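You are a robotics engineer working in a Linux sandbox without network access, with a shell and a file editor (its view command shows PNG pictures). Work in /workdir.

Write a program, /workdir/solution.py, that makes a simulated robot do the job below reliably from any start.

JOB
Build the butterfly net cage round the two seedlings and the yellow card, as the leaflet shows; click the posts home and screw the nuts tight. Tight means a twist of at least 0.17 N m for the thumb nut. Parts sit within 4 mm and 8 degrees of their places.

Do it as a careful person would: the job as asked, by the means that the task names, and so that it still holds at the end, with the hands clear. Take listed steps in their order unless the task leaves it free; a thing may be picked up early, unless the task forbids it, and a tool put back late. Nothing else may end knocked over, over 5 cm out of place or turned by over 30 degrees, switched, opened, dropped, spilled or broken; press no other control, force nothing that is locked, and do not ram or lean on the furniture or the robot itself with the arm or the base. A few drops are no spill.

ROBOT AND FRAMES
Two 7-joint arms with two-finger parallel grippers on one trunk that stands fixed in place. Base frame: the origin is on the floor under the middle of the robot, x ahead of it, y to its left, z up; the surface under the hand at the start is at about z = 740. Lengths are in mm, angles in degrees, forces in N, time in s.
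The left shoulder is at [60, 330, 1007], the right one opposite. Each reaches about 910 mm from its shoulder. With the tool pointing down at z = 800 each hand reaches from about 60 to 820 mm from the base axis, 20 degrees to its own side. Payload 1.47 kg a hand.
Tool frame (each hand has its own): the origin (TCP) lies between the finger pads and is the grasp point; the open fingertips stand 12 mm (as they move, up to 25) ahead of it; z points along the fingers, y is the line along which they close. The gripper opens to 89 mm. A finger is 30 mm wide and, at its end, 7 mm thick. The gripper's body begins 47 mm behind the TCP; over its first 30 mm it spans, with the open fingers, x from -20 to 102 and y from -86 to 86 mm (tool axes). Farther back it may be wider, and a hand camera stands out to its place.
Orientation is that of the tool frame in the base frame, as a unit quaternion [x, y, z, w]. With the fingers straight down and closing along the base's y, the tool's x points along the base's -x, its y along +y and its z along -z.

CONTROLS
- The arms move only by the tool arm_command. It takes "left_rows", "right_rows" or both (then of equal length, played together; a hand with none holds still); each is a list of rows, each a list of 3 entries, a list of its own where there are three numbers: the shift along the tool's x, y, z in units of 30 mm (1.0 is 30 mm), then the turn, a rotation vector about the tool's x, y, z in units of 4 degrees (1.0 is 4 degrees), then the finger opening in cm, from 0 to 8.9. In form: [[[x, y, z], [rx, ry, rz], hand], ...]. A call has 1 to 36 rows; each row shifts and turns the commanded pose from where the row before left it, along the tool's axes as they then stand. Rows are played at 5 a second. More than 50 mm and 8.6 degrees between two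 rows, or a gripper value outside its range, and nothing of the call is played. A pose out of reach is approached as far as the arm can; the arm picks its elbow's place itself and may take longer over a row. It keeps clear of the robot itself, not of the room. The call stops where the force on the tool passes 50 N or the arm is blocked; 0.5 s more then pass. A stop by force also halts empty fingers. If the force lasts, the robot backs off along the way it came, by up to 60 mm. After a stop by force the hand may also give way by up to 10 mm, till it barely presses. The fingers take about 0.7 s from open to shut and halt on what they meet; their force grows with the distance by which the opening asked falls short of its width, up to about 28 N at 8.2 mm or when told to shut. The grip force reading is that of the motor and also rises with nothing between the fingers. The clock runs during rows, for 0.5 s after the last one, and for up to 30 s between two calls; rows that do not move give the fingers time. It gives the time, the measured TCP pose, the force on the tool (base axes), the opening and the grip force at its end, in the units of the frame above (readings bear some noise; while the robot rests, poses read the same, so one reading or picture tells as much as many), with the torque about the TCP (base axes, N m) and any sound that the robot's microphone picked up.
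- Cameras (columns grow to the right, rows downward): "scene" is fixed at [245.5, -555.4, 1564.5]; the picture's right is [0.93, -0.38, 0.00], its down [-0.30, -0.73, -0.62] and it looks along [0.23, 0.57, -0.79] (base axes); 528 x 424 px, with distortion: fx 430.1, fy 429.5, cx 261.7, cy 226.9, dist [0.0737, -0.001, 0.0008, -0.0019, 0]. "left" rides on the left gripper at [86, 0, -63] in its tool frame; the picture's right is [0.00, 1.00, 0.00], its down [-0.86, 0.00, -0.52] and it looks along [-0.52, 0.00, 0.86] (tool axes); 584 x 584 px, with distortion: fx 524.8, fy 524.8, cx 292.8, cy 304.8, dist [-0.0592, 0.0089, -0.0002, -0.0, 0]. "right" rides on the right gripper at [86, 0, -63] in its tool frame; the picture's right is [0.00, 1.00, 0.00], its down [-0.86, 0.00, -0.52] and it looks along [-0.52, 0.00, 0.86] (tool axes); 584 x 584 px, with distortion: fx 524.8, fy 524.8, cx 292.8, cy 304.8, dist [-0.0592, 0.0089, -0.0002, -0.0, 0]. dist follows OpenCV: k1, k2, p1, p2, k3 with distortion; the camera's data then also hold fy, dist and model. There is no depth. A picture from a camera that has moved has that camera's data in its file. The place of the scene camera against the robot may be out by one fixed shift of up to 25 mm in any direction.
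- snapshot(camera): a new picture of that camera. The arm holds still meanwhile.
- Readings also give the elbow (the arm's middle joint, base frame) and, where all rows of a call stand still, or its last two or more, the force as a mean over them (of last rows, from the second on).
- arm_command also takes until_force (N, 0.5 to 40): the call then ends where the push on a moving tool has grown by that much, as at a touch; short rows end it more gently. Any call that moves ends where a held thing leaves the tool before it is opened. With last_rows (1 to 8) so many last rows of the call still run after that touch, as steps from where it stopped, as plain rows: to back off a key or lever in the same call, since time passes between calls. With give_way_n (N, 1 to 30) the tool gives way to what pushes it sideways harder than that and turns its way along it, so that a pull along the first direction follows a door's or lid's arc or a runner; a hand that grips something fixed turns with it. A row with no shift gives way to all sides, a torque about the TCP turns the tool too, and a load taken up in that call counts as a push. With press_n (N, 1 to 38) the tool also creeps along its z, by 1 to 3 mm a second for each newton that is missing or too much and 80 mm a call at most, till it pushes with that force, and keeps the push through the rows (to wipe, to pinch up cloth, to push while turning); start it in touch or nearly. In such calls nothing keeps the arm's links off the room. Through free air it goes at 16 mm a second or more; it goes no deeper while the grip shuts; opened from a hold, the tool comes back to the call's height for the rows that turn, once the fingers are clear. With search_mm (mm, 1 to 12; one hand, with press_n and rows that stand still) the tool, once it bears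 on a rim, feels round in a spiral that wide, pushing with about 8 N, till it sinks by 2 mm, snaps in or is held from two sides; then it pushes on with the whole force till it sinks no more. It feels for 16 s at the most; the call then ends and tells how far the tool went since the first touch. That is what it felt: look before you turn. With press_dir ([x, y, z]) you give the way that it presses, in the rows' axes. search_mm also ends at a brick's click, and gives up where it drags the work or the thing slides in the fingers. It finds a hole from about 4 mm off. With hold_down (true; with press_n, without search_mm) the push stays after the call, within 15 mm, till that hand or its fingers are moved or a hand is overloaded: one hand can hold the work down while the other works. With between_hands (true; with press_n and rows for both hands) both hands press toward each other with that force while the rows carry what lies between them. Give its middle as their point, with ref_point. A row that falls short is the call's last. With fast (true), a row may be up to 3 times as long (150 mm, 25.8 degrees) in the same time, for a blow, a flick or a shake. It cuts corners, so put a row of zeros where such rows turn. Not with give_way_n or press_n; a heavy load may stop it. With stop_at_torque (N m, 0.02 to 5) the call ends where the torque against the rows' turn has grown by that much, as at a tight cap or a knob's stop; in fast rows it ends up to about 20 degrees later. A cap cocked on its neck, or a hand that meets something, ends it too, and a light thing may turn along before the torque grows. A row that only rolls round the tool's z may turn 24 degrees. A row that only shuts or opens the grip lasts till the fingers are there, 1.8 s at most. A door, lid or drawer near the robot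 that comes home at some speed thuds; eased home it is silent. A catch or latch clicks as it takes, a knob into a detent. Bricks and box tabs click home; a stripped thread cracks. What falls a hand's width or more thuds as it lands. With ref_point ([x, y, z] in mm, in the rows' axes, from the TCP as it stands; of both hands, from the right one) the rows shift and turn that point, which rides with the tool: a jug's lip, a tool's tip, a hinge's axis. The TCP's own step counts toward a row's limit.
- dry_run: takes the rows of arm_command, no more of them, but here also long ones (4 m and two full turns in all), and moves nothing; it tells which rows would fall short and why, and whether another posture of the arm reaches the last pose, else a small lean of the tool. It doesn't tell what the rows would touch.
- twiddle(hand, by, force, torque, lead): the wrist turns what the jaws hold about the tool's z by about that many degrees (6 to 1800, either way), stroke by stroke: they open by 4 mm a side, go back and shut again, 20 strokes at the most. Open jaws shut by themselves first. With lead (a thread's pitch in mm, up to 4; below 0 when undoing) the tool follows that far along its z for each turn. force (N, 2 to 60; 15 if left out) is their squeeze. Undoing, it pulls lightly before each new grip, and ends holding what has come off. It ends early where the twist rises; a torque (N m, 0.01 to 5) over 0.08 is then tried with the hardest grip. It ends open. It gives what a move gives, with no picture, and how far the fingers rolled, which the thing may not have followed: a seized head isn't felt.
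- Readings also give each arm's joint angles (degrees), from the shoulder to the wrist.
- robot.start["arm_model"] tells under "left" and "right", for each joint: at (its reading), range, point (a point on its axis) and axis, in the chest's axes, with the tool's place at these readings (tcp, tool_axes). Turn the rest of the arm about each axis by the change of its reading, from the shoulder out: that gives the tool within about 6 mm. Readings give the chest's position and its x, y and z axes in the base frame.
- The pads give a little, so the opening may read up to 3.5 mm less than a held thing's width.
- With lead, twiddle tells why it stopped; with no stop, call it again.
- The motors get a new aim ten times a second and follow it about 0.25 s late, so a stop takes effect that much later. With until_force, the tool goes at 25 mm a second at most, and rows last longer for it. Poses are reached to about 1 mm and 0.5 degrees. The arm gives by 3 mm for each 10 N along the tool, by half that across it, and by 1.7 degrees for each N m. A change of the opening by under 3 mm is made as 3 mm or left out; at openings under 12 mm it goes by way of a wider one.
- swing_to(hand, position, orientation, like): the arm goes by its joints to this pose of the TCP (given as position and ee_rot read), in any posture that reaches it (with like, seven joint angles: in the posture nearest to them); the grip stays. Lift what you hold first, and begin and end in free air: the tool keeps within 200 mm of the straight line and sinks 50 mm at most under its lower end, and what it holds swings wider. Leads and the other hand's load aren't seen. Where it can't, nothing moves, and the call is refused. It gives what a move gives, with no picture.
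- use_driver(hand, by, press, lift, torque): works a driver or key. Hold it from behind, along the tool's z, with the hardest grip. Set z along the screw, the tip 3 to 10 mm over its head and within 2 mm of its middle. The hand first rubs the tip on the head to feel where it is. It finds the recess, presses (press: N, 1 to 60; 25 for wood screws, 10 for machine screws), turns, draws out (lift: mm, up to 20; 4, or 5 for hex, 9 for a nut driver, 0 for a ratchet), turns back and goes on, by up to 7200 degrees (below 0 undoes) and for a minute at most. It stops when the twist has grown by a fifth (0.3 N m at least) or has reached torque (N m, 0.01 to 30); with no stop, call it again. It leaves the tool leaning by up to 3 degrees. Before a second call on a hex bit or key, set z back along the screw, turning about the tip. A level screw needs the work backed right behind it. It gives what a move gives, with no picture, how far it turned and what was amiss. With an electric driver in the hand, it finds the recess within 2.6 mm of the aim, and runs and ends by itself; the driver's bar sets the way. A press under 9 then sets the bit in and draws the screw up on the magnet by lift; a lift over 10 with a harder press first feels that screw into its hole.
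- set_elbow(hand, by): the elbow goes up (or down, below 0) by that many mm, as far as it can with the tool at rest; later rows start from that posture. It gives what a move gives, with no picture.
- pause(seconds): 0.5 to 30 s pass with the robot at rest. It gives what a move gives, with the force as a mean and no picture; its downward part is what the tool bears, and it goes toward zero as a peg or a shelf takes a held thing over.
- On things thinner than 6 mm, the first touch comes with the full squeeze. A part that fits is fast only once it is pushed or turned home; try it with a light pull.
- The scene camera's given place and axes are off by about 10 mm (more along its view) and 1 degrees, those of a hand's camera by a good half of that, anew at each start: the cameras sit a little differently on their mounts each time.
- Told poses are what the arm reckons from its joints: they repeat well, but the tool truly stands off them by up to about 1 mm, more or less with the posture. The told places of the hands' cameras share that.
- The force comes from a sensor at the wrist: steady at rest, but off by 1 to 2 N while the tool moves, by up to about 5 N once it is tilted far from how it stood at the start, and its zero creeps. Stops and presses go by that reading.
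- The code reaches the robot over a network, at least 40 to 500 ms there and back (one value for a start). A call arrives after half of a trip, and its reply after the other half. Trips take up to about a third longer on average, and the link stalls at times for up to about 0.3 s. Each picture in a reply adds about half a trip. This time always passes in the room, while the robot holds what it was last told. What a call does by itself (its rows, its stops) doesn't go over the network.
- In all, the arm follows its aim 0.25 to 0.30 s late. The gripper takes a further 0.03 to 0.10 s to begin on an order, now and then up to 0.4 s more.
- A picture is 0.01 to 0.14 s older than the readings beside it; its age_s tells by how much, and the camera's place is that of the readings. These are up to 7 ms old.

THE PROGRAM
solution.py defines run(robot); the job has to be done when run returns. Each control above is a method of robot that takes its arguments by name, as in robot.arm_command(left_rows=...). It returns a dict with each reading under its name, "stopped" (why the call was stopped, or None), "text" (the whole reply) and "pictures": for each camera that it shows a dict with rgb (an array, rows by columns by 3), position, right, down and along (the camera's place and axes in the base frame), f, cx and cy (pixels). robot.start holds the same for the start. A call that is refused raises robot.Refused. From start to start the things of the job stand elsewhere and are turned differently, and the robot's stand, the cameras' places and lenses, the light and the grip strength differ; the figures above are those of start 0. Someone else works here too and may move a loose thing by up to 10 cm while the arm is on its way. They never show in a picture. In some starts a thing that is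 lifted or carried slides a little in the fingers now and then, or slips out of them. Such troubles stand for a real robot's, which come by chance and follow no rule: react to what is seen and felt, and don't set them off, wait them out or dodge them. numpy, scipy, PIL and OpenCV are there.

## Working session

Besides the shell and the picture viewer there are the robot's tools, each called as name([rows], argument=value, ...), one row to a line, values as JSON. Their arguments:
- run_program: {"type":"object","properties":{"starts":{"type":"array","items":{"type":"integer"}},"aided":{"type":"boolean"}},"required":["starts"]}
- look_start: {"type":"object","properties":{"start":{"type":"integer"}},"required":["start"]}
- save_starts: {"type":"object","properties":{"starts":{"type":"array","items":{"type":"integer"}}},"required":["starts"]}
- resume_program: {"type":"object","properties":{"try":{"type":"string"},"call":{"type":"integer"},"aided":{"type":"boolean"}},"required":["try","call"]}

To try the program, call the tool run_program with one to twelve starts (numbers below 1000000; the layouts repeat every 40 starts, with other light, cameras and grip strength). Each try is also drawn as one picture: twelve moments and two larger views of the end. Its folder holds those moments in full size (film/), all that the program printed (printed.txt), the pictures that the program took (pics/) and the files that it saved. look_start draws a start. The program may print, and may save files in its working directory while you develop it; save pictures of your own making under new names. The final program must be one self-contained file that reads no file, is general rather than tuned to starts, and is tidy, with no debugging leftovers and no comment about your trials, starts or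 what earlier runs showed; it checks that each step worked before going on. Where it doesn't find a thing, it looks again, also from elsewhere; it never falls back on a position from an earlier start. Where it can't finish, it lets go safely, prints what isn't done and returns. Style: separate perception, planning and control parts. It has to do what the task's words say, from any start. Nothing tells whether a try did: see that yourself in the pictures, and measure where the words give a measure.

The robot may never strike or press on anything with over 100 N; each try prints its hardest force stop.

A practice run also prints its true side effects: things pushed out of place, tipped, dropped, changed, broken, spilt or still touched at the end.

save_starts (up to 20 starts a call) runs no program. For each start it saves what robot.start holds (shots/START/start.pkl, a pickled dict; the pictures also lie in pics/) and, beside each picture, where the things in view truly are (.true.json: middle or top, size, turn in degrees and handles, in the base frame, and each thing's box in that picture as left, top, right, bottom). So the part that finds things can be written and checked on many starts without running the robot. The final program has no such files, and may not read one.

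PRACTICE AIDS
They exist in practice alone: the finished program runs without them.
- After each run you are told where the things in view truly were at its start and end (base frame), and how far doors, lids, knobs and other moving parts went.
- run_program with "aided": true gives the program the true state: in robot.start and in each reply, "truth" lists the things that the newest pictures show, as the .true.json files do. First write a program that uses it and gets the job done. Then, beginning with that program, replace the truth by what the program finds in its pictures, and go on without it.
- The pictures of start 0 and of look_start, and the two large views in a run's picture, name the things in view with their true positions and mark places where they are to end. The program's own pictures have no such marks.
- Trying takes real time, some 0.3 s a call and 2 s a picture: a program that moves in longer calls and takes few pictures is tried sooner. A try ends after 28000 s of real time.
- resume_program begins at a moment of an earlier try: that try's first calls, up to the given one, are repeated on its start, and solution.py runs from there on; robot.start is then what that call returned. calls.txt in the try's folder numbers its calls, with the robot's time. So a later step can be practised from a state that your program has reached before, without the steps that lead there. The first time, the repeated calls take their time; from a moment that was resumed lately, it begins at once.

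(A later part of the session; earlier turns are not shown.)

```bash
cd /workdir && cat src/e_plan.py
```

```text
# ======================================================================================
# Planning
# ======================================================================================

SHOULDERS = {"left": np.array([60.0, 330.0, 1007.3]), "right": np.array([60.0, -330.0, 1007.3])}
FULL_STRETCH = 643.0            # from shoulder to wrist, with a little to spare
FOLDED = 215.0                  # the least room between a wrist and a shoulder
WRIST_TURN = 112.0              # either way from the middle of its range
CLEARANCES = {9: 0.0, 5: 0.5, 2: 2.0, 0: 4.0}       # room beside the hand, and the cost of having no more
WRIST_BULK = np.vstack([level(circle(230), z) for z in (-210, -260, -310)])       # where the wrist may stand out to
NEAR, FAR = 8, 24               # room kept on the way, close to its ends and elsewhere


def wrist_of(tool):
    return place_of(tool) - 247 * tool[:3, 2]


def wrist_room(tool):
    return min(np.linalg.norm(wrist_of(tool) - shoulder) for shoulder in SHOULDERS.values())


def stretch(side, tool):
    """How far the arm has to stretch for a pose of its tool."""
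    span = wrist_of(tool) - SHOULDERS[side]
    along = span @ tool[:3, 2]
    return np.hypot(along, np.sqrt(max(span @ span - along ** 2, 0)) - 76)


def easy_yaw(side, point):
    """The tool's yaw at which the wrist is in the middle of its range."""
    return heading(point - SHOULDERS[side]) + 180


def winding(side, tool):
    return wrapped(yaw_and_swing(tool)[0] - easy_yaw(side, place_of(tool)))


def in_reach(side, tool):
    return stretch(side, tool) <= FULL_STRETCH and wrist_room(tool) >= FOLDED and abs(winding(side, tool)) <= WRIST_TURN


class Heights:
    """How high things stand at each place. What is above them can go straight up and down."""

    def __init__(self, chart):
        self.charts = {margin: cv2.dilate(chart, disc(margin)) for margin in (*CLEARANCES, NEAR, FAR)}

    @classmethod
    def of(cls, scene, without=None):
        chart = blank_map(scene.board_height - BOARD_HEIGHT)
        solids = [apply(pose, solid.corners) for shape, pose in scene.things(without) for solid in shape.solids]
        for corners in sorted([scene.board, *solids], key=lambda points: points[:, 2].max()):
            paint(chart, corners, corners[:, 2].max())
        unseen = int(cells(scene.board.max(0) + 35)[0])
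        chart[:, unseen:] = scene.board_height + 250
        return cls(chart)

    def under(self, points, margin):
        """The greatest height within a margin of each point."""
        columns, rows = np.clip(np.rint(cells(points)).astype(int), 0, np.array(MAP_SIZE) - 1).T
        return self.charts[margin][rows, columns]

    def lack(self, points, margin):
        """How far points have to rise to be above everything within a margin of them."""
        return float(np.max(self.under(points, margin) - points[:, 2]))


def blend(side, start, goal, count):
    """Poses along a straight line, with the wrist turning the way that its range allows."""
    ends = [[*place_of(pose), easy_yaw(side, place_of(pose)) + winding(side, pose), *yaw_and_swing(pose)[1]]
            for pose in (start, goal)]
    return [shift(*row[:3]) @ turn(*row[4:]) @ attitude(row[3]) for row in np.linspace(*ends, count + 1)]


def route(side, start, goal, outline, heights, slack=0.0):
    """A way over everything for points on the tool: straight up, then across to above the goal.

    Across, it runs higher by the slack, and bends to where the arm can reach.
    """
    swivel = abs(winding(side, goal) - winding(side, start)) + np.linalg.norm(turn_of(inverse(start) @ goal))
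    poses = blend(side, start, goal, int(max(distance(start, goal) / 25, swivel / 8)) + 1)
    for _ in range(3):
        needs = []
        for pose in poses:
            points = apply(pose, outline)
            away = min(np.abs(points - apply(end, outline))[:, :2].max() for end in (start, goal))
            lack = heights.lack(points, NEAR) + 10 if away < 40 else heights.lack(points, FAR) + 22
            needs.append(pose[2, 3] + lack + slack)
        needs[0], needs[-1] = max(needs[0], start[2, 3]), max(needs[-1], goal[2, 3])
        levels = np.minimum(np.maximum.accumulate(needs), np.maximum.accumulate(needs[::-1])[::-1])
        for pose, z in zip(poses, levels):
            pose[2, 3] = z
            inward = unit(SHOULDERS[side][:2] - pose[:2, 3])
            pose[:2, 3] += inward * max(0, stretch(side, pose) - FULL_STRETCH) * 1.1
            pose[0, 3] += max(0, FOLDED - 15 - wrist_room(pose))
    return [shift(z=max(0.0, heights.lack(apply(start, outline), NEAR) + 10)) @ start, *poses]


def viewpoints(side, eye, target, away, heights, like=None):
    """Tool poses whose camera looks at a target from so far away; the nearest to like come first."""
    yaw = easy_yaw(side, target)
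    like = attitude(yaw, -31) if like is None else like - shift(*place_of(like)) + np.eye(4)
    attitudes = [like] + [attitude(yaw + by, lean) for by in range(-90, 91, 15) for lean in (0, -15, -31, -45, -60)]
    for pose in sorted(attitudes, key=lambda pose: np.linalg.norm(turn_of(inverse(like) @ pose))):
        tool = shift(*(target - apply(pose @ eye.mount, [0, 0, away]))) @ pose
        sight = apply(tool @ eye.mount, np.linspace([0, 0, 0], [0, 0, away - 75], 40))
        if (in_reach(side, tool) and heights.lack(apply(tool, hand_shape(89).skin), NEAR) < -10
                and heights.lack(sight, 2) < 0):
            yield tool


@dataclass(frozen=True)
class Handling:
    width: float                # of the part between the pads
    squeeze: float              # the opening that is asked to hold it
    wide: float                 # the opening on the way in and out
    height: float               # of the gripped point on the part
    pads: tuple                 # which point of the pads comes there: x, and how far behind the tips
    leans: tuple                # of the tool, about the line along which it closes
    step: float                 # between the directions from which the part can be gripped
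    entry: float                # how far over its seat it starts to go in
    push: float                 # the force that sets it down
    inside: float               # how far over its seat it is surely in
    offsets: tuple = (0,)       # of the gripped point along the part, towards the camera
    drop: float = 0.0           # how far over its seat it may be let go
    aside: float = 0.0          # how far beside its seat it is held to be looked at
    pokes: tuple = ()           # offsets at which it is tried, if sliding over the rim would swing it
    floor: float = -np.inf      # the lowest height on the part that the fingers may come to
    across: float = 0.0         # the turn about the part's axis of the line along which the fingers close
    scoop: float = 0.0          # how much steeper than a lying sheet the tool comes, with one finger under its edge
    seats: bool = True          # whether a part that is held so can be put into its seat

    @property
    def depth(self):
        """How deep the part goes between the fingers, and so how far it could slide down in them."""
        return self.pads[0][1]

    @property
    def openings(self):
        """The usual opening and a narrow one for tight places, with their costs."""
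        return {self.wide: 0.0} if self.scoop else {self.wide: 0.0, max(self.width + 8, 12): 1.2}


SMALL_LEANS = (0, -8, -15, -22, -30, 8, 15, 22, 30)
ALL_LEANS = (*SMALL_LEANS, -38, -45, -52, -60, 38, 45, 52, 60)
ANY_LEANS = (*ALL_LEANS, *range(-135, -74, 15), *range(75, 136, 15))
PANEL_PADS = ((0, 36), (0, 28), (0, 20))
PANEL_POKES = ((0, 0), (2.5, 0), (-2.5, 0), (0, 1.5), (0, -1.5), (5, 0), (-5, 0), (8, 0), (-8, 0))
POST_POKES = tuple(sorted(itertools.product(np.arange(-2.8, 3, 1.4), repeat=2), key=np.linalg.norm)[:21])
HANDLING = {
    CARD: Handling(3, 0, 18, CARD_HEIGHT, ((0, 42), (0, 30), (0, 18), (20, 18), (-20, 18)), SMALL_LEANS, 180,
                   SINK, 4, 8, aside=14),
    SEEDLING: Handling(50, 46, 70, POT_HEIGHT - 2, ((0, 18), (0, 11)), ALL_LEANS, 15, SINK, 4, 6),
    POST: Handling(22, 0, 42, PEG + POST_BODY, ((0, 52),), (0, -8, -15, -22, 8, 15), 90, PEG, 6, 6,
                   aside=14, pokes=POST_POKES),
    SHORT_PANEL: Handling(4, 0, 18, PANEL_HEIGHT, PANEL_PADS, ALL_LEANS, 180, POST_BODY, 6, 10,
                          (0, -15, 15), 25, pokes=PANEL_POKES),
    LONG_PANEL: Handling(4, 0, 18, PANEL_HEIGHT, PANEL_PADS, ALL_LEANS, 180, POST_BODY, 6, 10,
                         (18, 40, -20, -40, -58), 25, pokes=PANEL_POKES),
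    ROOF: Handling(25, 0, 45, KNOB_TOP, ((0, 18), (0, 15), (0, 13)), (0, -8, -15, -22, 8, 15), 15, STUD, 5, 6,
                   floor=ROOF_PLATE + 2.5),
    NUT: Handling(25, 0, 40, 9.5, ((0, 6.5), (7, 5), (-7, 5), (0, 4), (10.5, 4), (-10.5, 4)), ANY_LEANS, 18,
                  STUD - ROOF_PLATE, 5, 6, aside=14),
}


def sheet_grips(kind, length):
    """Ways to take a fallen sheet by its faces: at its top or at a side, in line with it or scooping."""
    def opening(depth, scoop):
        return max(18, round(7 + (depth * np.sin(np.radians(scoop)) + 6) / np.cos(np.radians(scoop))))

    top = replace(HANDLING[kind], leans=(0, -20, 20, -40, 40),
                  offsets=tuple(np.array([0, 1, -1, 2, -2]) * (length / 2 - 2) / 2))
    sides = [replace(top, height=top.height - below, offsets=(end * length / 2,),
                     leans=(-45 * end, -60 * end, -75 * end)) for end in (1, -1) for below in (4, 16, 28, 40)]
    return [replace(how, pads=((0, depth),), scoop=scoop, wide=opening(depth, scoop))
            for how in (top, *sides) for depth in (26, 18, 13) for scoop in (0, 15, 30, 45)]


def pinches(how, heights, depths, slants):
    """Ways to take a lying part from above with the fingertips, or with their corners where the tool slants."""
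    return [replace(how, height=height, leans=(slant - 90, slant + 90), pads=((13 * int(np.sign(slant)), depth),),
                    seats=False) for depth in depths for height in heights for slant in slants]


RIGHTING = {                    # how parts are taken that have fallen
    CARD: sheet_grips(CARD, 45) + pinches(replace(HANDLING[CARD], width=45, squeeze=43.5, wide=60, aside=0, across=90),
                                          (39, 25, 53, 12, 66), (1.3,), (0, 20, -20, 40, -40)),
    SEEDLING: [replace(HANDLING[SEEDLING], seats=False),
               *pinches(replace(HANDLING[SEEDLING], step=360), (POT_HEIGHT - 2,), (7, 3), (0, -20, 20))],
    POST: [HANDLING[POST],
           *(replace(HANDLING[POST], height=height, pads=((7, 7), (-7, 7), (7, 5), (-7, 5)),
                     leans=(-45, 45, -38, 38, -52, 52, -60, 60), seats=False) for height in (75, 95, 55)),
           *pinches(HANDLING[POST], (62, 85, 40, 100, 25), (6,), (0, 25, -25))],
    SHORT_PANEL: sheet_grips(SHORT_PANEL, 108),
    LONG_PANEL: sheet_grips(LONG_PANEL, 178),
    ROOF: [HANDLING[ROOF]],
    NUT: [replace(HANDLING[NUT], pads=(*HANDLING[NUT].pads, (0, 2), (0, 0.5)), seats=False)],
}
HALFWAY = {                     # poses over the ground from which they can be stood up
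    SEEDLING: [shift(z=1) @ turn(z=yaw) @ SEEDLING.looks[1].poses[0] for yaw in (120, -120, 180, 60)],
    POST: [shift(z=11) @ turn(x=by) @ shift(z=-62) for by in (90, -90)],
    NUT: [shift(z=12.2) @ turn(y=90) @ shift(z=-9.5) @ turn(z=by) for by in (0, 180)],
}


def is_upright(part):
    return tilt_of(part.pose) < 8


def handlings(part):
    return [HANDLING[part.kind]] if is_upright(part) else RIGHTING[part.kind]


@lru_cache(maxsize=None)
def grasp_styles(how):
    """Ways to hold a part: a cost and the tool's pose in the part's frame, camera towards +x."""
    styles = []
    for lean, (x, depth), (number, offset) in itertools.product(how.leans, how.pads, enumerate(how.offsets)):
        pad = shift(x, 0, tip_depth(how.width) - depth)
        style = turn(z=how.across) @ shift(offset, 0, how.height) @ attitude(180, lean) @ inverse(pad)
        if apply(style, hand_shape(how.width).skin)[:, 2].min() >= how.floor:
            cost = abs(lean) * (0.04 if lean > 0 else 0.03) + 0.12 * (how.depth - depth) + 0.3 * number
            styles.append((cost + 0.3 * max(0, abs(x) - 7) + 1.5 * max(0, 4 - depth), style))
    return styles


@dataclass(order=True)
class Station:
    """What it takes to work at a pose."""
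    cost: float
    lack: float                 # how far above the pose the hand has to stay
    opening: float


def is_askew(tool):
    """Whether the fingers close along a sloping line, and so have to come to a part lengthwise, not from above."""
    return abs(tool[2, 1]) > 0.14


def station(side, tool, heights, openings, load, drop=0.0):
    """The easiest way to work at a pose, or None."""
    if tool[2, 2] > -0.25 or not in_reach(side, tool):
        return None
    wrist_is_near = heights.lack(apply(tool, WRIST_BULK), NEAR) > 0
    if wrist_is_near and tool[2, 2] > -0.45:
        return None
    options = []
    for opening, cost in openings.items():
        if not options or min(options).cost > cost:
            hand = apply(tool, hand_shape(opening).skin)
            if is_askew(tool):
                hand = np.vstack([hand - back * tool[:3, 2] for back in (0, 15, 30, 50)])
            lacks = {margin: max(0.0, heights.lack(hand, margin) + 1.5) for margin in CLEARANCES}
            options += [Station(cost + CLEARANCES[margin] + 0.06 * lack, lack, opening)
                        for margin, lack in lacks.items() if lack <= drop]
    if not options:
        return None
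    rise = max(heights.lack(hand, NEAR), heights.lack(apply(tool, load), NEAR)) + 10
    best, reach = min(options), stretch(side, shift(z=rise) @ tool)
    best.cost += 0.04 * max(0, reach - 615) + 0.01 * max(0, FOLDED + 70 - wrist_room(tool))
    best.cost += 0.6 * (winding(side, tool) / WRIST_TURN) ** 2 + 2.5 * wrist_is_near
    return best if reach <= FULL_STRETCH else None


def is_close(first, second):
    return distance(first, second) < 45 and np.linalg.norm(turn_of(inverse(first) @ second)) < 10


@dataclass
class Move:
    """A way to take a part to a target."""
    cost: float
    side: str
    part: Part
    how: Handling
    start: np.ndarray           # the tool's pose in the part's frame as the fingers close,
    grasp: np.ndarray           # and once the part is lifted
    target: np.ndarray          # the part's pose on the base
    drop: float
    opening: float              # of the fingers on the way in and out

    @property
    def pick(self):
        return self.part.pose @ self.start

    def starts_like(self, other):
        return self.side == other.side and self.part is other.part and is_close(self.pick, other.pick)

    def is_like(self, other):
        return self.starts_like(other) and is_close(self.target @ self.grasp, other.target @ other.grasp)


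def rocks(part):
    """Turns and small tilts that a grip may give a part, or that leave it the same, with their costs."""
    if part.kind in PANELS and not is_upright(part):
        return [(0, turned_about(part.kind.middle * UP, (0, by, 0), shift())) for by in (0, 180)]
    return [(0.4 * abs(by), turn(x=by)) for by in ((0, 3, -3) if part.kind is LONG_PANEL else (0,))]


def scooping(tool, how):
    """The step from a grip in line with a sheet to a steeper one that has the lower finger just under its edge."""
    way, edge = np.sign(tool[2, 1] * how.scoop), (tip_depth(how.width) - how.depth) * UP
    return turned_about(edge, (way * how.scoop, 0, 0), shift(y=way * (how.wide / 2 - 5)))


def picks(side, part, how, style, heights):
    """The station, start and grasp of each direction from which a part can be taken in a style."""
    load = apply(inverse(style), part.kind.shape.skin)
    all_round = part.kind.period or abs(wrapped(tilt_of(part.pose), 180)) < 8
    for yaw, (cost, rock) in itertools.product(np.arange(0, 360, how.step if all_round else 180), rocks(part)):
        start = rock @ turn(z=yaw) @ style
        start = start @ scooping(part.pose @ start, how)
        if first := station(side, part.pose @ start, heights, how.openings, load):
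            shallow = max(0, HANDLING[part.kind].depth - how.depth) if part.kind in SHEETS else 0
            first.cost += cost + 0.03 * how.scoop + 0.1 * shallow
            yield first, start, turn(z=yaw) @ style if part.kind.period else style


def moves(scene, part, target, drop, hows):
    """All ways to take a part to a target on the base with one of some handlings, the best first."""
    kind, heights, found, stations = part.kind, Heights.of(scene, part), [], {}
    for how, side in itertools.product(hows, SHOULDERS):
        targets = [target @ turn(z=yaw) if kind.period else turned_about(place_of(target), yaw * UP, target)
                   for yaw in np.arange(0, 360, kind.period or how.step)]
        for cost, style in grasp_styles(how):
            for (first, start, grasp), turned in itertools.product(picks(side, part, how, style, heights), targets):
                key = side, how.wide, np.int32(np.round(100 * turned @ grasp)).tobytes()
                if key not in stations:
                    load = apply(inverse(grasp), kind.shape.skin)
                    stations[key] = station(side, scene.base @ turned @ grasp, heights, how.openings, load, drop)
                if last := stations[key]:
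                    outward = unit(place_of(target)[:2]) @ (turned @ grasp)[:2, 0]
                    found.append(Move(cost + first.cost + last.cost - 0.3 * outward, side, part, how, start, grasp,
                                      turned, last.lack, min(first.opening, last.opening)))
    return sorted(found, key=lambda move: move.cost)


def moves_to_seat(scene, parts, seat):
    """All ways to take one of some parts straight to a seat, the best first."""
    found = []
    for part in parts:
        hows = [how for how in handlings(part) if how.seats]
        found += moves(scene, part, seat, HANDLING[part.kind].drop, hows)
    return sorted(found, key=lambda move: move.cost)


def can_be_picked(scene, part):
    heights = Heights.of(scene, part)
    return any(first.cost < 1.5 for side in SHOULDERS for how in handlings(part) for _, style in grasp_styles(how)
               for first, _, _ in picks(side, part, how, style, heights))


def stays_handy(scene, nut):
    """Whether a nut can still be taken once the roof is on, even if the cage has shifted towards it."""
    towards = 15 * unit((nut.middle - place_of(scene.base)) * [1, 1, 0])
    later = Scene(shift(*towards) @ scene.base, scene.board, scene.holders,
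                  [part for part in scene.loose if part.kind is NUT],
                  [(kind, seat) for kind, seats in LEAFLET if kind is not NUT for seat in seats])
    return is_upright(nut) and can_be_picked(later, nut)


def free_spots(scene, part):
    """Upright poses on the board with room all round, those that both arms reach best first."""
    taken = blank_map()
    for shape, pose in scene.things(part):
        paint(taken, apply(pose, shape.box.corners), 1)
    room = cv2.distanceTransform(np.uint8(taken == 0), cv2.DIST_L2, 3) * CELL
    spots = []
    for x, y, _ in grid(460, 460, 0, 20) + scene.board.mean(0):
        spot = shift(x, y, scene.board_height)
        if inside(scene.board, (x, y)) > 32 and sample(room, cells((x, y))) > 45:
            reach = max(stretch(side, spot @ shift(z=30) @ TOOL_DOWN) for side in SHOULDERS)
            spots.append((max(reach, 560) - 2 * min(sample(room, cells((x, y))), 75), spot))
    return [spot for _, spot in sorted(spots, key=lambda entry: entry[0])]


def overhangs(scene):
    """Poses of the card flat on the base, with its top beyond an edge."""
    return [scene.base @ turn(z=yaw) @ shift(half + 27, along, 1.5) @ turn(y=90) @ turn(z=90) @ shift(z=-CARD_HEIGHT)
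            for yaw, half, spread in ((0, 115, 30), (90, 80, 60), (180, 115, 30), (270, 80, 60))
            for along in (0, spread, -spread)]


def interim_places(scene, part, is_good):
    """Lists of poses in which a part would be easier to take, the best list first.

    A sheet goes into an empty holder, anything else on a free spot. Where that cannot be done in
    one go, the card is laid where it can be scooped up, and other parts are laid in the open.
    """
    def good(poses):
        return (pose for pose in poses if is_good(scene.without(part), Part(part.kind, pose)))

    if part.kind in SHEETS:
        yield good(pose for shape, pose in scene.holders if shape is part.kind.holder
                   and all(other is part or distance(pose, other.pose) > 8 for other in scene.loose))
        yield good(overhangs(scene) if part.kind is CARD else [])
        return
    spots, heights = [], Heights.of(scene, part)
    for spot in free_spots(scene, part):
        if len(spots) < 12 and all(distance(spot, other) > 45 for other in spots):
            spots.append(spot)
    yield good(spots)
    for posture in HALFWAY.get(part.kind, []):
        yield (spot @ posture for spot in good(spots)
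               if heights.lack(apply(spot @ posture, part.kind.shape.skin), NEAR) < 1)


def interim_moves(scene, part, is_good):
    """Ways to put a part in a place for which is_good holds, or halfway there; the best first."""
    for places in interim_places(scene, part, is_good):
        lists = (moves(scene, part, inverse(scene.base) @ place, 11 if part.kind is NUT else 1,
                       [how for how in handlings(part) if not how.across or tilt_of(place) > 45]) for place in places)
        yield from sorted(itertools.chain(*itertools.islice(filter(None, lists), 3)), key=lambda move: move.cost)


def upper_face(part):
    """The one of a part's axes that points most nearly up."""
    axis = part.pose[:3, np.argmax(abs(part.pose[2, :3]))]
    return axis * np.sign(axis[2])


def slid(part, offset, heights):
    """The pose of a part after it is slid by an offset, or None if it would run into something or tip."""
    skin = part.kind.shape.skin
    pose = shift(*offset) @ turned_about(part.middle, swing_between(upper_face(part), UP), part.pose)
    points, levels = apply(pose, skin), apply(part.pose, skin)[:, 2]
    if (heights.under(points, 5).max() > (levels.max() - 1 if part.kind in SHEETS else levels.min() + 3)
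            or any(heights.under(points - back * offset, 0).max() > levels.max() - 1 for back in (0.3, 0.6))):
        return None
    under = heights.under(points, 0)
    borne = cv2.convexHull(np.float32(points[under > under.max() - 1, :2]))[:, 0]
    return shift(z=under.max() - points[:, 2].min()) @ pose if inside(borne, part.middle + offset) > 6 else None


def drags(scene, part, is_good):
    """Ways to slide a lying part with shut fingers until is_good holds: the arm, its first pose and the offset."""
    face = upper_face(part)
    thickness = np.ptp(apply(part.pose, part.kind.shape.skin) @ face)
    if face[2] < 0.8 or thickness > 26 or part.kind is ROOF:
        return
    heights, hand = Heights.of(scene, part), hand_shape(0).skin
    for offset in (offset for length in (25, 40, 60, 85, 110) for offset in level(circle(2 * length, sides=16), 0)):
        end = slid(part, offset, heights)
        if end is None or not is_good(scene.without(part), Part(part.kind, end)):
            continue
        rise = max(0, apply(end, part.kind.middle * UP)[2] - part.middle[2])
        for lean, by, side in itertools.product((0, -20, 20, -40), (0, -45, 45, -90, 90), SHOULDERS):
            tool = attitude(easy_yaw(side, part.middle) + by, lean)
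            tip = apply(tool, [13 * np.sign(lean), 0, tip_depth(0)])
            tool = shift(*(part.middle + thickness / 2 * UP - tip)) @ tool
            way = [tool, *(shift(*(offset * k + rise * UP)) @ tool for k in (0.33, 0.67, 1))]
            if all(in_reach(side, pose) and heights.lack(apply(pose, hand), 5) < -1 for pose in way):
                yield side, tool, offset
                break


def is_at(part, target):
    """Whether a part sits at a target already."""
    off, middle = inverse(target) @ part.pose, part.kind.middle * UP
    skew = wrapped(heading(off[:3, 0]), part.kind.period) if part.kind.period else 0
    return np.linalg.norm(apply(off, middle) - middle) < 3 and tilt_of(off) < 8 and abs(skew) < 4


def stroke_plans(scene, seat):
    """Ways to turn a nut: the arm, the grasp at the start of a stroke and its angle; best first."""
    how, found = HANDLING[NUT], []
    heights = Heights.of(replace(scene, built=[entry for entry in scene.built if distance(entry[1], seat) > 15]))
    for side, (cost, style) in itertools.product(SHOULDERS, grasp_styles(how)):
        grasps = [turn(z=yaw) @ style for yaw in np.arange(0, -360, -how.step)]
        stations = [station(side, scene.base @ seat @ grasp, heights, how.openings, np.zeros((1, 3)))
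                    for grasp in grasps]
        for first, count in itertools.product(range(len(grasps)), (2, 4, 6, 8)):
            run = (stations * 2)[first:first + count + 1]
            if all(entry and entry.opening == how.wide for entry in run):
                found.append((cost + max(run).cost + 6 / count, side, grasps[first], count * how.step))
    return [entry[1:] for entry in sorted(found, key=lambda entry: entry[0])]
```

```bash
cd /workdir && cat x_r401.py mkres.py x_state.py build.py src/dev_tail.py; ls runs | tail -30
```

```text
def body(bench, builder):
    S = bench.scene; L = dict(LEAFLET)
    sp = sorted(L[SHORT_PANEL], key=lambda s: -(S.base @ s)[1, 3])
    nuts = [Part(NUT, shift(x, y, z)) for x, y, z in ((515, 443, 749.8), (507, 49, 749.8), (594, 498, 749.8), (456, 188, 739.8))]
    S.loose = [p for p in S.loose if p.kind in (LONG_PANEL, ROOF)] + nuts
    S.built = [(k, s) for k, ss in LEAFLET[:3] for s in ss] + [(SHORT_PANEL, sp[0])]
    bench.arms['right'].set_fingers(18)
    bench.search(SHORT_PANEL, np.array([665, -100, 800.]))
    builder.attempt(builder.complete_seat, SHORT_PANEL, sp[1])
    print("seated", builder.unseen)
# python3 mkres.py RUN CALL body.py  -> solution.py that restores the state kept at CALL and runs body(bench, builder, K)
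import sys,pickle,glob,base64,os,zlib
run,call,body=sys.argv[1],int(sys.argv[2]),sys.argv[3]
K=pickle.load(open(glob.glob('runs/'+run+'/kept.pkl')[0],'rb'))
k=[k for k in K if k['call']<=call][-1]; print(k['tag'],k['call'],k['kind'])
k=dict(k,view=None,truth=None,tool=k['view']['tool'])
tail='''
import base64,zlib
K=pickle.loads(zlib.decompress(base64.b64decode(%r)))
KINDS={k.name:k for k in NEEDED}
def restore(robot):
    start=dict(robot.start); start['pictures']={s:robot.snapshot(camera=s)['pictures'][s] for s in ('left','right')}
    class R:
        def __getattr__(self,n): return getattr(robot,n)
    r=R(); r.start=start
    bench=Bench(r); DEV['bench']=bench
    for s,a in bench.arms.items(): a.eye.__dict__.update(K['eyes'][s]); a.order=a.opening
    s=K['scene']
    bench.scene=Scene(rigid(s['base']),s['board'],[(KINDS[n].holder,p) for n,p in s['holders']],[Part(KINDS[n],p) for n,p in s['loose']],
        [(KINDS[n],min(dict(LEAFLET)[KINDS[n]],key=lambda q:distance(p,q))) for n,p in s['built']])
    return bench,Builder(bench)
def run(robot):
    try: body(*restore(robot))
    except Exception:
        note(traceback.format_exc()); print(traceback.format_exc()[-700:])
    pickle.dump(DEV['kept'], open('kept.pkl', 'wb'))
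'''%base64.b64encode(zlib.compress(pickle.dumps(k)))
open('/tmp/tail_res.py','w').write(tail)
os.system('python3 build.py /tmp/tail_res.py '+body)

def _build(self):
    keep(self.bench.arms['left'].look(), "state", self.scene, NUT, None, None)
    return []
Builder.build = _build
Builder.retighten = lambda self: None
import os,sys
src=''.join(open('src/'+f).read() for f in sorted(os.listdir('src')) if f[1]=='_')
if 'final' in sys.argv: src=''.join(l for l in src.splitlines(True) if not l.rstrip().endswith('# dev'))
else: src+=open('src/dev_tail.py').read()+''.join(open(a).read() for a in sys.argv[1:])
compile(src,'solution.py','exec'); open('solution.py','w').write(src); print(len(src.splitlines()),'lines')


import pickle, time, traceback
np.set_printoptions(precision=1, suppress=True, linewidth=200)
DEV = dict(bench=None, kept=[], log=open('log.txt', 'w'), calls=0)
def _f(x):
    if isinstance(x, Fit): return '[%.2f %.2f/%d]' % (x.share, x.weakest, x.matched)
    if isinstance(x, (float, np.floating)): return '%.2f' % x
    if isinstance(x, tuple): return ' '.join(_f(v) for v in x)
    return str(x)
def note(*a):
    DEV['log'].write('#%d t%.0f %s\n' % (DEV['calls'], DEV['bench'].link.readings['t'], ' '.join(_f(x) for x in a))); DEV['log'].flush()
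def trace_call(control, arguments, reply):
    DEV['calls'] += 1
    if control == 'dry_run':
        if 'every row' not in reply['text']: note('   dry', reply['text'][:150])
        return
    if reply.get('heard') or (reply.get('stopped') and not arguments.get('until_force')): note('   reply', control, reply.get('heard'), reply.get('stopped'))
def _scene(s):
    names = {k.shape: k.name for k in NEEDED}; hold = {k.holder: k.name for k in NEEDED if k.holder}
    return dict(base=s.base, board=s.board, holders=[(hold[h], p) for h, p in s.holders], loose=[(p.kind.name, p.pose) for p in s.loose], built=[(k.name, p) for k, p in s.built])
def keep(view, tag, scene, kind, held, target):
    b = DEV['bench']; v = {k: x for k, x in view.__dict__.items() if k not in ('_kept', 'eye')}; v['rgb'] = cv2.imencode('.png', v['rgb'])[1]
    DEV['kept'].append(dict(tag=tag, view=v, eye=dict(view.eye.__dict__), scene=_scene(scene), kind=kind.name, held=held, target=target, truth=b.link.readings.get('truth'), call=DEV['calls'],
                            eyes={s: dict(a.eye.__dict__) for s, a in b.arms.items()}))
def start_dev(bench): DEV['bench'] = bench
_run = run
def run(robot):
    try: _run(robot)
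    except Exception:
        note(traceback.format_exc()); print(traceback.format_exc()[-700:])
    pickle.dump(DEV['kept'], open('kept.pkl', 'wb'))
062_start369
062_start370
062_start372
062_start374
062_start375
062_start377
063_start351
063_start357
063_start375
064_start349
064_start351
064_start357
064_start375
065_start317
065_start357
066_start400
066_start401
066_start402
066_start403
066_start404
066_start405
066_start406
066_start407
066_start408
066_start409
066_start410
066_start411
067_start401
067_start409
068_start401
```

```bash
cd /workdir && cut -c1-200 runs/068_start401/log.txt | head -150
```

```text
#22 t698 looked round [ 665.  -100.   769.8] 4 [0.88 0.82/480]
#22 t698 found short panel [ 652.2 -107.3  774.2] 90
#23 t698 drag right [-9.6 23.1  0. ] -114.40 [ 0. -0.  0.]
#29 t724 dragged [-7.7 21.8 -1.6] [ 0.4 -0.9  4.1]
#51 t753 looked round [642.6 -84.3 769.8] 4 [0.88 0.84/480]
#51 t753 found short panel [644.8 -86.1 773.7] 90
#53 t770 swung right [-18.6 -33.7  -1.1 117.1  -0.6  96.7   0.5]
#54 t770 take short panel left 5.70 [593.4 -59.9 788.5] 90.23 [ -0.5 -44.6   0. ] 99.00 13 45 4 0.00
#64 t786 examined twice short panel [0.80 0.76/218] [ 0.4 -0.3  0.7] 90.53
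#81 t814 gripped 12.20 [-0.7  0.7  4.9] [ 1.7 -0.4  4.1] [ 71.  45. -38. 104. -64.   8.  22.]
#82 t818 scooped 61.88 3.80
#85 t823    reply arm_command thud stopped in row 15 (left hand): the held thing left the tool; the commanded pose is now the measured one
#85 t823 short left [ 44.4  22.5 -12.3  86.6  -7.7  54.5  -2.4] [ 182.2  226.  1257.8] [ 638.5   35.4 1017.2] 48.10
#85 t823 MISHAP the left arm did not get there: stopped in row 15 (left hand): the held thing left the tool; the commanded pose is now the measured one
#107 t855 looked round [675.8 -25.  769.8] 4 [0.98 0.95/540]
#107 t855 found short panel [650.2 -37.9 773.2] 87
#109 t868 swung right [-18.8 -33.6  -1.  116.9  -0.5  96.8   0.3]
#110 t868 drag left [ -9.6 -23.1   0. ] 103.06 [ 0. -0.  0.]
#116 t914 dragged [ -8.4 -23.7  -0.8] [-0.2  2.1  5. ]
#137 t945 looked round [640.6 -61.  769.8] 4 [0.86 0.81/469]
#137 t945 found short panel [633.2 -49.2 773.3] 88
#139 t961 drag left [-17.7 -17.7   0. ] 101.51 [ 0. -0.  0.]
#145 t976 dragged [-15.4 -16.9  -0.5] [2.6 2.2 5.1]
#167 t1010 looked round [615.5 -66.9 769.8] 4 [0.85 0.71/446]
#167 t1010 found short panel [633.1 -52.7 773.7] 88
#169 t1041 drag left [-15.3 -37.    0. ] 101.27 [ 0. -0.  0.]
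#175 t1056 dragged [-13.5 -36.1  -0.8] [1.8 1.5 4.4]
#198 t1089 looked round [617.8 -89.6 769.8] 4 [0.88 0.80/479]
#198 t1089 found short panel [633.  -82.1 773.6] 89
#199 t1089 take short panel right 5.60 [ 582.1 -128.2  787.8] 159.84 [ 41.3 -15.1   0. ] 99.00 18 45 4 0.00
#209 t1113 examined twice short panel [0.69 0.61/181] [-0.1 -0.1 -0.1] 89.24
#221 t1136 gripped 17.60 [-1.7 -0.3  5.5] [1.9 0.1 3.8] [-28.  35.  45. 122.  62.  17. -32.]
#222 t1140 scooped 81.35 3.80
#227 t1146 held [0.93 0.73/54] [-2.2  0.1 -0.8] [-0.   0.9  0.1] 3.80
#227 t1146 cage [0.87 0.79/214] [ -5.  -13.8  -0.5] -1.15
#230 t1153 poked 94.74 0 0
#231 t1157 lowered 38.34 [-0.9  0.5 -0.1] [-0.2  0.1 38.3]
#232 t1159 pressed 38.14 [-0.6  0.7  2. ]
#233 t1160 lowered 38.14 [-1.2  0.1  0. ] [-0.2  0.2 38.1]
#234 t1162 pressed 38.14 [-0.4  0.7  2.1]
#235 t1163 lowered 38.14 [-1.4  0.2  0.1] [-0.5  0.1 38.1]
#236 t1165 pressed 38.14 [-1.5 -0.5  2.7]
#241 t1169 held [0.98 0.89/57] [-2.9  0.  -1.3] [-0.   1.4  0. ] 3.80
#241 t1169 cage [0.94 0.87/217] [-0.  -0.   0.1] -0.06
#254 t1187 poked 87.82 0 0
#255 t1191 lowered 38.12 [-0.9  0.3 -0.3] [-0.1  0.2 38.1]
#256 t1192 pressed 37.92 [-2.1 -0.7  3.5]
#257 t1194 lowered 38.02 [-1.3 -0.2  0.1] [-0.1  0.4 38. ]
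#258 t1195 pressed 38.02 [-1.2 -0.8  2.4]
#259 t1196 lowered 38.02 [-1.1  0.   0.2] [-0.1  0.5 38. ]
#260 t1198 pressed 37.92 [-1.2 -0.6  2.3]
#265 t1202 held [0.98 0.89/57] [-3.7  0.  -1.8] [-0.   1.9  0. ] 3.80
#265 t1202 cage [0.93 0.86/219] [0.3 0.1 0.1] -0.02
#273 t1215 poked 88.41 0 0
#274 t1219 lowered 37.81 [-1.6 -0.2  0. ] [ 0.1 -0.1 37.8]
#275 t1220 pressed 37.71 [-1.5 -0.7  2.6]
#276 t1222 lowered 37.81 [-1.  -0.4  0.3] [-0.2  0.1 37.8]
#277 t1224 pressed 37.71 [-1.5 -0.8  2.5]
#278 t1225 lowered 37.71 [-1.5 -0.6  0.3] [-0.1  0.1 37.7]
#279 t1226 pressed 37.61 [-1.5 -0.7  2.5]
#279 t1226 MISHAP the short panel does not go in
#284 t1232 held [0.91 0.70/51] [-3.9  0.1 -2. ] [-0.   2.   0.1] 3.80
#291 t1243 poked 31.19 0 0
#298 t1250 poked 41.99 2.50 0
#304 t1258 poked 37.29 -2.50 0
#311 t1266 poked 30.69 0 1.50
#318 t1277 poked 9.89 0 -1.50
#319 t1278 lowered 10.09 [-1.7 -0.3  1.5] [ 0.8 -1.9 10.1]
#320 t1280 pressed 8.89 [-1.6 -0.6  2. ]
#321 t1281 lowered 9.39 [-1.6 -0.3  1.5] [-0.  -1.6  9.4]
#322 t1283 pressed 9.79 [-1.3  0.   1.9]
#323 t1284 lowered 9.69 [-1.7 -0.1  1.1] [ 0.4 -1.6  9.7]
#324 t1286 pressed 8.79 [-1.5 -0.5  1.7]
#325 t1289 pressed 7.09 [-1.3  0.   4.9]
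#325 t1289 PUT BACK FAILED the short panel is not in the fingers
#347 t1315 looked round [623.3 -57.8 769.8] 4 [0.88 0.78/481]
#347 t1315 found short panel [638.8 -72.  773.7] 89
#349 t1327 swung right [-18.6 -33.7  -1.1 117.   -0.6  96.7   0.3]
#350 t1327 take short panel right 5.70 [ 586.  -117.2  787.5] 179.16 [43.8 -0.9  0. ] 99.00 18 45 4 0.00
#360 t1347 examined twice short panel [0.69 0.58/182] [ 0.1 -0.3 -0.7] 88.73
#368 t1363 MISHAP the hand met something on its way to a part
#371 t1371 take short panel right 6.50 [ 586.  -123.2  783.9] 178.92 [58.7 -0.9  0. ] 99.00 18 30 4 0.00
#374 t1380 UNWIND right [-124.  -54.  114.   63.   45.   84.   33.] 0
#376 t1389 unwound [ 1.  5. 22. 89. -2. 86.  2.]
#385 t1404 examined twice short panel [0.68 0.59/180] [-0.1 -0.1  0.4] 88.83
#396 t1424 MISHAP the hand met something on its way to a part
#399 t1432 take short panel right 6.80 [ 588.  -118.3  787.5] 139.30 [ 32.9 -29.4   0. ] 99.00 18 45 4 0.00
#402 t1442 UNWIND right [-125.  -52.  119.   64.   41.   82.   34.] 0
#404 t1451 unwound [ 3.  5. 19. 89. -2. 86.  2.]
#413 t1467 examined twice short panel [0.68 0.60/180] [ 5.5  4.6 -0.5] 88.54
#425 t1490 gripped 14.10 [-5.  -0.8  7.2] [0.8 2.2 6.2] [-37.  45.  59. 127.  40.  -0. -12.]
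#426 t1494 scooped 78.05 3.80
#431 t1499 held [0.85 0.48/49] [-1.  -0.1 -1.1] [ 0.  -0.1  0.1] 3.80
#431 t1499 cage [0.95 0.90/210] [2.4 0.1 0.1] 0.20
#444 t1516 poked 107.16 0 0
#451 t1525 poked 105.86 2.50 0
#458 t1534 poked 106.86 -2.50 0
#465 t1543 poked 106.86 0 1.50
#472 t1551 poked 106.66 0 -1.50
#475 t1557 poked 92.36 5 0
#476 t1559 lowered 69.36 [-1.7 -0.4 -0.4] [-5.1 -0.1 69.4]
#477 t1561 pressed 69.16 [-0.9 -0.1  2.2]
#478 t1562 lowered 68.66 [-1.4 -0.9 -0.1] [-5.3  0.3 68.7]
#479 t1564 pressed 68.76 [-1.6 -0.4  2. ]
#480 t1565 lowered 67.76 [-1.2 -0.5 -0.4] [-5.9  0.3 67.8]
#481 t1567 pressed 68.16 [0.1 0.6 1.9]
#486 t1571 held [0.80 0.32/46] [-2.2 -0.1 -0.4] [-0.   0.5  0.1] 3.80
#486 t1571 cage [0.93 0.87/213] [ 0.8 -1.  -0.1] 0.31
#493 t1581 poked 107.16 0 0
#500 t1590 poked 102.96 2.50 0
#507 t1599 poked 108.56 -2.50 0
#511 t1604 poked 108.06 0 1.50
#515 t1610 poked 108.16 0 -1.50
#518 t1615 poked 89.16 5 0
#519 t1617 lowered 85.26 [-0.7  0.1 -1. ] [-6.6  1.6 85.3]
#520 t1618 pressed 79.36 [-1.7 -0.6 -0.6]
#521 t1620 lowered 65.36 [-0.6 -0.1 -0.3] [-6.   1.7 65.4]
#522 t1622 pressed 65.26 [-1.5 -0.7  2.2]
#523 t1624 lowered 64.36 [-1.1 -0.4 -1.2] [-5.8  1.5 64.4]
#524 t1625 pressed 64.16 [-1.9 -1.1  2.8]
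#529 t1629 held [0.85 0.48/49] [-2.8 -0.1 -0.1] [0.  0.8 0.1] 3.80
#529 t1629 cage [0.94 0.89/215] [-0.4  0.1 -0.1] -0.12
#536 t1640 poked 106.33 0 0
#543 t1649 poked 93.63 2.50 0
#544 t1651 lowered 90.43 [-0.7  0.  -1.2] [-3.3  0.5 90.4]
#545 t1652 pressed 86.03 [-1.  -0.5 -0.8]
#546 t1655 lowered 59.33 [-0.1 -0.6 -1.4] [-3.9  0.6 59.3]
#547 t1657 pressed 57.63 [-2.6 -0.1  2.9]
#548 t1659 lowered 35.63 [-0.9 -0.5  0.9] [-4.  -0.3 35.6]
#549 t1661 pressed 35.63 [-1.5 -1.   2.8]
#549 t1661 MISHAP the short panel does not go in
#554 t1666 held [0.86 0.11/41] [-2.7 -0.1 -0.3] [-0.   0.6 -0.1] 3.80
#562 t1678 poked 40.49 0 0
#569 t1686 poked 33.39 2.50 0
#576 t1696 poked 18.59 -2.50 0
#577 t1698 lowered 3.39 [-1.1 -0.4  2.6] [ 1.8 -0.3  3.4]
#578 t1701 pressed 2.39 [-0.8 -0.8  5.5]
#578 t1701 PUT BACK FAILED the short panel is not in the fingers
#601 t1730 looked round [637.1 -40.9 769.8] 4 [0.87 0.86/443]
#601 t1730 found short panel [650.1 -48.9 769.4] 70
#602 t1740 Traceback (most recent call last):
  File "solution.py", line 2673, in run
    try: body(*restore(robot))
         ~~~~^^^^^^^^^^^^^^^^^
  File "solution.py", line 2686, in body
    builder.attempt(builder.complete_seat, SHORT_PANEL, sp[1])
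    ~~~~~~~~~~~~~~~^^^^^^^^^^^^^^^^^^^^^^^^^^^^^^^^^^^^^^^^^^^
  File "solution.py", line 2490, in attempt
    raise Mishap("a step does not succeed")
<run_path>.Mishap: a step does not succeed
```

```bash
cd /workdir && grep -h "take.*panel.*[0-9]) *$\|take.*panel.*\[.*\] .*\] [0-9]" runs/*/log.txt | cut -c1-200 | head -5; grep -l "scooped" runs/*/log.txt; cat src/b_kit.py | sed -n 150,316p
```

```text
#652 t1165 take long panel left 6.30 [ 489.1 -232.4  786.2] 105.03 [ 10.9 -43.2   0. ] 99.00 18 45 4 0.00
#681 t1230 take long panel right 6.30 [ 489.3 -232.1  787.2] 104.99 [ 10.5 -43.    0. ] 99.00 18 45 4 0.00
#713 t1288 take long panel left 8.20 [ 496.9 -231.5  788.3] 62.98 [-20.5 -40.4   0. ] 99.00 13 45 4 0.00
#740 t1344 take long panel left 8.20 [ 496.9 -231.2  789.7] 62.85 [-20.6 -40.3   0. ] 99.00 13 45 4 0.00
#753 t1367 take long panel left 11.70 [ 501.8 -234.8  789.7] 62.77 [-20.6 -40.1   0. ] 99.00 13 45 4 0.00
runs/052_start255/log.txt
runs/052_start256/log.txt
runs/053_start291/log.txt
runs/068_start401/log.txt
def whole_card_shape():
    shape = Shape(3.0).add_solid(oblong(45, 3), 4.8, CARD_HEIGHT, "yellow", outline="sides top")
    return shape.add_solid(oblong(38, 3), 0, 4.8, "yellow", oblong(45, 3), "sides bottom")


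def seedling_shape():
    shape = Shape(3.0)
    shape.add_solid(circle(34, sides=36), 0, POT_HEIGHT - 4, "clay", circle(48, sides=36), "sides bottom")
    shape.add_solid(circle(51, sides=36), POT_HEIGHT - 4, POT_HEIGHT, "clay", outline="top bottom")
    return shape.add_solid(circle(30, sides=12), 60, 88, None, circle(58, sides=12))


def post_shape():
    shape = Shape(3.0).add_solid(oblong(13.6, 13.6), 0, PEG, "green", outline="sides bottom")
    shape.add_solid(oblong(11, 11), PEG, PEG + POST_BODY, "green")
    for x, y in oblong(13.8, 13.8):
        shape.add_solid(oblong(8.2, 8.2, x, y), PEG, PEG + POST_BODY, "green", outline=ALL_EDGES)
    return shape.add_solid(circle(6, sides=12), PEG + POST_BODY, PEG + POST_BODY + STUD, "dark")


def panel_shape(length):
    shape = Shape(4.0).add_solid(oblong(length, 4), 0, PANEL_HEIGHT - 8, "white")
    shape.add_solid(oblong(length, 4), PANEL_HEIGHT - 8, PANEL_HEIGHT, "white", oblong(length - 5, 4))
    return shape.add_strip(length - 5, 4, PANEL_HEIGHT, "white")


def held_panel_shape(length):
    """A panel as the hand that holds it sees it: edge on, with the seams of its frame."""
    shape = Shape(4.0).add_solid(oblong(length, 4), 4, PANEL_HEIGHT - 8, "white", outline="sides")
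    shape.add_solid(oblong(length, 4), PANEL_HEIGHT - 8, PANEL_HEIGHT, "white", oblong(length - 5, 4), "sides")
    shape.add_patch(oblong(length - 5, 4), PANEL_HEIGHT, "white").add_cross_edges(length, 4, 4, "white")
    for outward in (1, -1):
        shape.add_cross_edges(length - 22.2 + 0.4 * outward, 4, PANEL_HEIGHT, "dark", outward, lambda end: (UP, -UP))
    return shape


def whole_panel_shape(length):
    """A panel's frame, inside and out."""
    shape = Shape(5.0)
    for low in (0, PANEL_HEIGHT - 13):
        shape.add_solid(oblong(length - 2, 4), low, low + 13, "pale", outline="top bottom")
    for x in (-1, 1):
        shape.add_solid(oblong(11, 4, x * (length - 11) / 2), 6, PANEL_HEIGHT - 6, "pale", outline="sides")
    return shape


def roof_shape():
    shape = Shape(5.0).add_solid(oblong(218, 148), 0, ROOF_PLATE, "white")
    shape.add_patch(oblong(218, 148), ROOF_PLATE, "white", trim=8)
    for x in (-45.9, 45.9):
        shape.add_patch(oblong(73.3, 95.4, x), ROOF_PLATE, "dark")
    for x, y in CORNERS:
        shape.add_patch(circle(7.5, x, y, sides=10), ROOF_PLATE, "dark")
    return shape.add_solid(circle(24.6), KNOB_TOP - 12, KNOB_TOP, "green", outline="sides top")


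def nut_shape():
    shape = Shape(2.0).add_solid(circle(14.6), 0, 4, "dark", outline="sides bottom")
    shape.add_solid(circle(24.3, sides=30), 4, NUT_HEIGHT, "dark", outline=ALL_EDGES)
    for z in (0, NUT_HEIGHT):
        shape.add_patch(circle(6.3, sides=12), z, "dark")
    return shape


def block(ring, low, high):
    return Shape().add_solid(ring, low, high, "dark")


@dataclass(frozen=True, eq=False)
class Look:
    """How a part that stands or lies in some way looks from above."""
    mark: str                   # the colour that gives it away,
    outline: np.ndarray         # the area that has this colour
    height: float               # and that area's height over the ground
    period: float               # the least turn that leaves the outline the same; 0 if round
    poses: tuple                # the part's possible poses, from the ground under the outline
    hole: np.ndarray = None


@dataclass(frozen=True, eq=False)
class Kind:
    name: str
    shape: Shape
    period: float               # the least turn about its axis that leaves it the same; 0 if round
    middle: float               # the height of its middle
    looks: tuple
    holder: Shape = None        # what it stands in before it is used
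    held_shape: Shape = None    # its shape from close by, if more of it shows then
    whole_shape: Shape = None   # its shape from any side, if it may come to lie anyhow


def tumbled(middle, height, tilts):
    """Poses of a part that is tilted in any direction, with its middle at a height."""
    return tuple(shift(z=height) @ turn(z=yaw) @ turn(y=tilt) @ shift(z=-middle)
                 for tilt in tilts for yaw in range(0, 360, 30 if 0 < tilt < 180 else 360))


def panel_kind(name, length):
    look = Look("white", oblong(length - 5, 4), PANEL_HEIGHT, 180, (shift(),))
    return Kind(name, panel_shape(length), 180, PANEL_HEIGHT / 2, (look,), block(oblong(length + 8, 12), 0, 22),
                held_panel_shape(length), whole_panel_shape(length))


BASE = Kind("base", base_shape(), 180, 0, (Look("wood", oblong(230, 160), BASE_HEIGHT, 180, (shift(z=BASE_HEIGHT),)),))
CARD = Kind("yellow card", card_shape(), 180, 39,
            (Look("yellow", oblong(45, 4), 55, 180, (shift(),)),), block(oblong(53, 11), 0, 22),
            card_shape(held=True), whole_card_shape())
SEEDLING = Kind("seedling", seedling_shape(), 0, 26, (
    Look("clay", circle(52), POT_HEIGHT, 0, (shift(),), circle(44)),
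    Look("clay", np.array([[23, 25], [-23, 17], [-23, -17], [23, -25]]), 22, 360,
         (shift(2, 0, 21) @ turn(y=80) @ shift(z=-26),))))
POST = Kind("corner post", post_shape(), 90, 62, (Look("green", oblong(22, 22), PEG + POST_BODY, 90, (shift(z=1),)),),
            block(oblong(25, 25), -1, 15), whole_shape=post_shape())
PANELS = SHORT_PANEL, LONG_PANEL = panel_kind("short panel", 108), panel_kind("long panel", 178)
SHEETS = (CARD, *PANELS)
ROOF = Kind("roof", roof_shape(), 180, 2,
            (Look("white", oblong(218, 148), 12, 180, (shift(z=8), shift()), oblong(165, 95)),),
            block(oblong(12, 174, 68), -8, 0).add_solid(oblong(12, 174, -68), -8, 0, "dark"), whole_shape=roof_shape())
NUT = Kind("thumb nut", nut_shape(), 0, 9,
           (Look("grey", circle(23), 11, 0, (shift(), *tumbled(9, 10, (25, 55, 90, 135, 180)))),))

LEAFLET = [                     # what goes where on the base, in the order of the leaflet's steps
    (CARD, [shift(z=-SINK) @ turn(z=90)]),
    (SEEDLING, [shift(x, 0, -SINK) for x in (-47, 47)]),
    (POST, [shift(x, y, -PEG) for x, y in CORNERS]),
    (SHORT_PANEL, [shift(x) @ turn(z=90) for x in (-95, 95)]),
    (LONG_PANEL, [shift(0, y) for y in (-60, 60)]),
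    (ROOF, [shift(z=POST_BODY)]),
    (NUT, [shift(x, y, POST_BODY + ROOF_PLATE) for x, y in CORNERS]),
]


def tip_depth(opening):
    """How far the fingertips stand ahead of the TCP."""
    return np.sqrt(55.0 ** 2 - (opening / 2 - 9) ** 2) - 29.6


@lru_cache(maxsize=None)
def hand_shape(opening):
    """The hand in the tool's frame, at an opening in whole mm."""
    shape, tip = Shape(), tip_depth(opening)
    for side in (1, -1):
        def across(length, inner, outer):
            return oblong(length, outer - inner, 0, side * (opening + inner + outer) / 2)

        shape.add_solid(across(32, 0, 7), tip - 4, tip, "dark", across(26, 0, 7))
        shape.add_solid(across(32, 0, 7), tip - 48, tip - 4, "dark")
        shape.add_solid(across(15, 7, 15), tip - 48, tip - 9, "dark")
        shape.add_solid(across(36, 0, 43), tip - 72, tip - 42, "dark", across(32, 0, 20))
    shape.add_solid(oblong(36, 86 + opening), -77, -47)
    shape.add_solid(oblong(70, 94), -220, -47)
    shape.add_solid(oblong(70, 60, 68), -100, -47)
    return shape.add_solid(oblong(24, 60, -42), -125, -78)


def finger_outline(opening):
    """The edges of half-open fingers that the hand's own camera sees."""
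    shape = Shape(1.0)
    for side in (1, -1):
        def point(x, y, z):
            return x, side * (opening / 2 + y), tip_depth(opening) + z

        shape.add_edge(point(15.45, 2, -2.2), point(15.45, 6.6, -2.2), UP, "dark", trim=0.5)
        shape.add_edge(point(15.95, 6.91, -6.66), point(15.95, 6.91, -17.66), (0, side, 0), "dark")
        shape.add_edge(point(5.5, 10.9, -9.31), point(5.5, 13.1, -9.31), UP, "dark", trim=0.5)
        shape.add_edge(point(7.23, 14.13, -14.66), point(7.23, 14.13, -32.66), (0, side, 0), "dark")
    return shape
```

```bash
cd /workdir && sed -n 1150,1200p runs/066_start409/calls.txt | cut -c1-170; grep -n "^POST_BODY\|POST_BODY *=\|PANEL_HEIGHT *=\|STUD *=" src/*.py; cat runs/067_start409/log.txt | tail -22 | cut -c1-150
```

```text
1150 1987.0 s arm_command
1151 1987.3 s dry_run
1152 1989.1 s arm_command
1153 1990.3 s arm_command
1154 1991.5 s arm_command
1155 1992.7 s arm_command
1156 1993.8 s arm_command
1157 1995.9 s arm_command
1158 1997.1 s arm_command
1159 1998.2 s arm_command
1160 1999.4 s arm_command
1161 2000.8 s arm_command
1162 2001.1 s dry_run
1163 2002.1 s arm_command
1164 2005.2 s arm_command
1165 2006.4 s arm_command
1166 2006.7 s snapshot
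1167 2008.4 s arm_command
1168 2010.1 s arm_command
1169 2011.4 s arm_command
1170 2012.6 s arm_command
1171 2013.8 s arm_command
1172 2015.0 s arm_command
1173 2016.2 s arm_command
1174 2018.1 s arm_command
1175 2022.8 s arm_command
1176 2024.2 s arm_command
1177 2024.5 s dry_run
1178 2024.8 s dry_run
1179 2026.0 s arm_command
1180 2028.6 s arm_command
1181 2029.8 s arm_command
1182 2031.5 s arm_command
1183 2031.7 s snapshot
1184 2032.2 s dry_run
1185 2032.4 s dry_run
1186 2036.6 s arm_command
1187 2037.8 s arm_command
1188 2038.1 s snapshot
1189 2044.5 s arm_command
1190 2044.8 s dry_run
1191 2045.1 s dry_run
1192 2050.5 s arm_command
1193 2051.7 s arm_command
1194 2051.9 s snapshot
1195 2052.3 s dry_run
1196 2052.6 s dry_run
1197 2056.7 s arm_command
1198 2058.0 s arm_command
1199 2058.3 s snapshot
1200 2058.7 s dry_run
src/b_kit.py:122:PEG, POST_BODY, STUD = 11.5, 100.0, 15.5
#1 t4 swung [-18.4 -33.9  -1.2 117.1  -0.6  96.6   0.4]
#2 t7 swung [-24.1 -29.9  -3.4 114.4  -1.5  95.7  -7.3]
#24 t32 calibrated right 0.92 0.98 [564.   30.3 767.3] [ 3.7  0.8 -5.1]
#63 t81 calibrated left 0.99 0.99 [564.   31.2 766.8] [ 6.5  3.5 -4.9]
#84 t105 found roof [628.2 306.7 758.8] 0
#84 t105 found long panel [ 679.1 -239.1  798.3] 0
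#84 t105 found long panel [ 624.  -239.3  798.3] 0
#84 t105 found short panel [ 513.9 -204.4  798.3] 0
#84 t105 found short panel [ 568.9 -204.4  798.3] 0
#84 t105 found yellow card [ 539.  -334.4  787.8] 0
#84 t105 found corner post [ 429.1 -334.5  811.8] 0
#84 t105 found corner post [ 429.3 -269.6  811.8] 0
#84 t105 found corner post [ 429.2 -139.5  811.8] 0
#84 t105 found corner post [ 429.2 -204.7  811.8] 0
#84 t105 found seedling [444.4  62.4 774.8] 0
#84 t105 found seedling [458.7 263.8 774.8] 0
#84 t105 found thumb nut [687.8  89.7 757.8] 0
#84 t105 found thumb nut [435.2 446.7 757.8] 0
#84 t105 found thumb nut [411.7 331.6 757.8] 0
#84 t105 found thumb nut [342.8  57.5 751.1] 88
```

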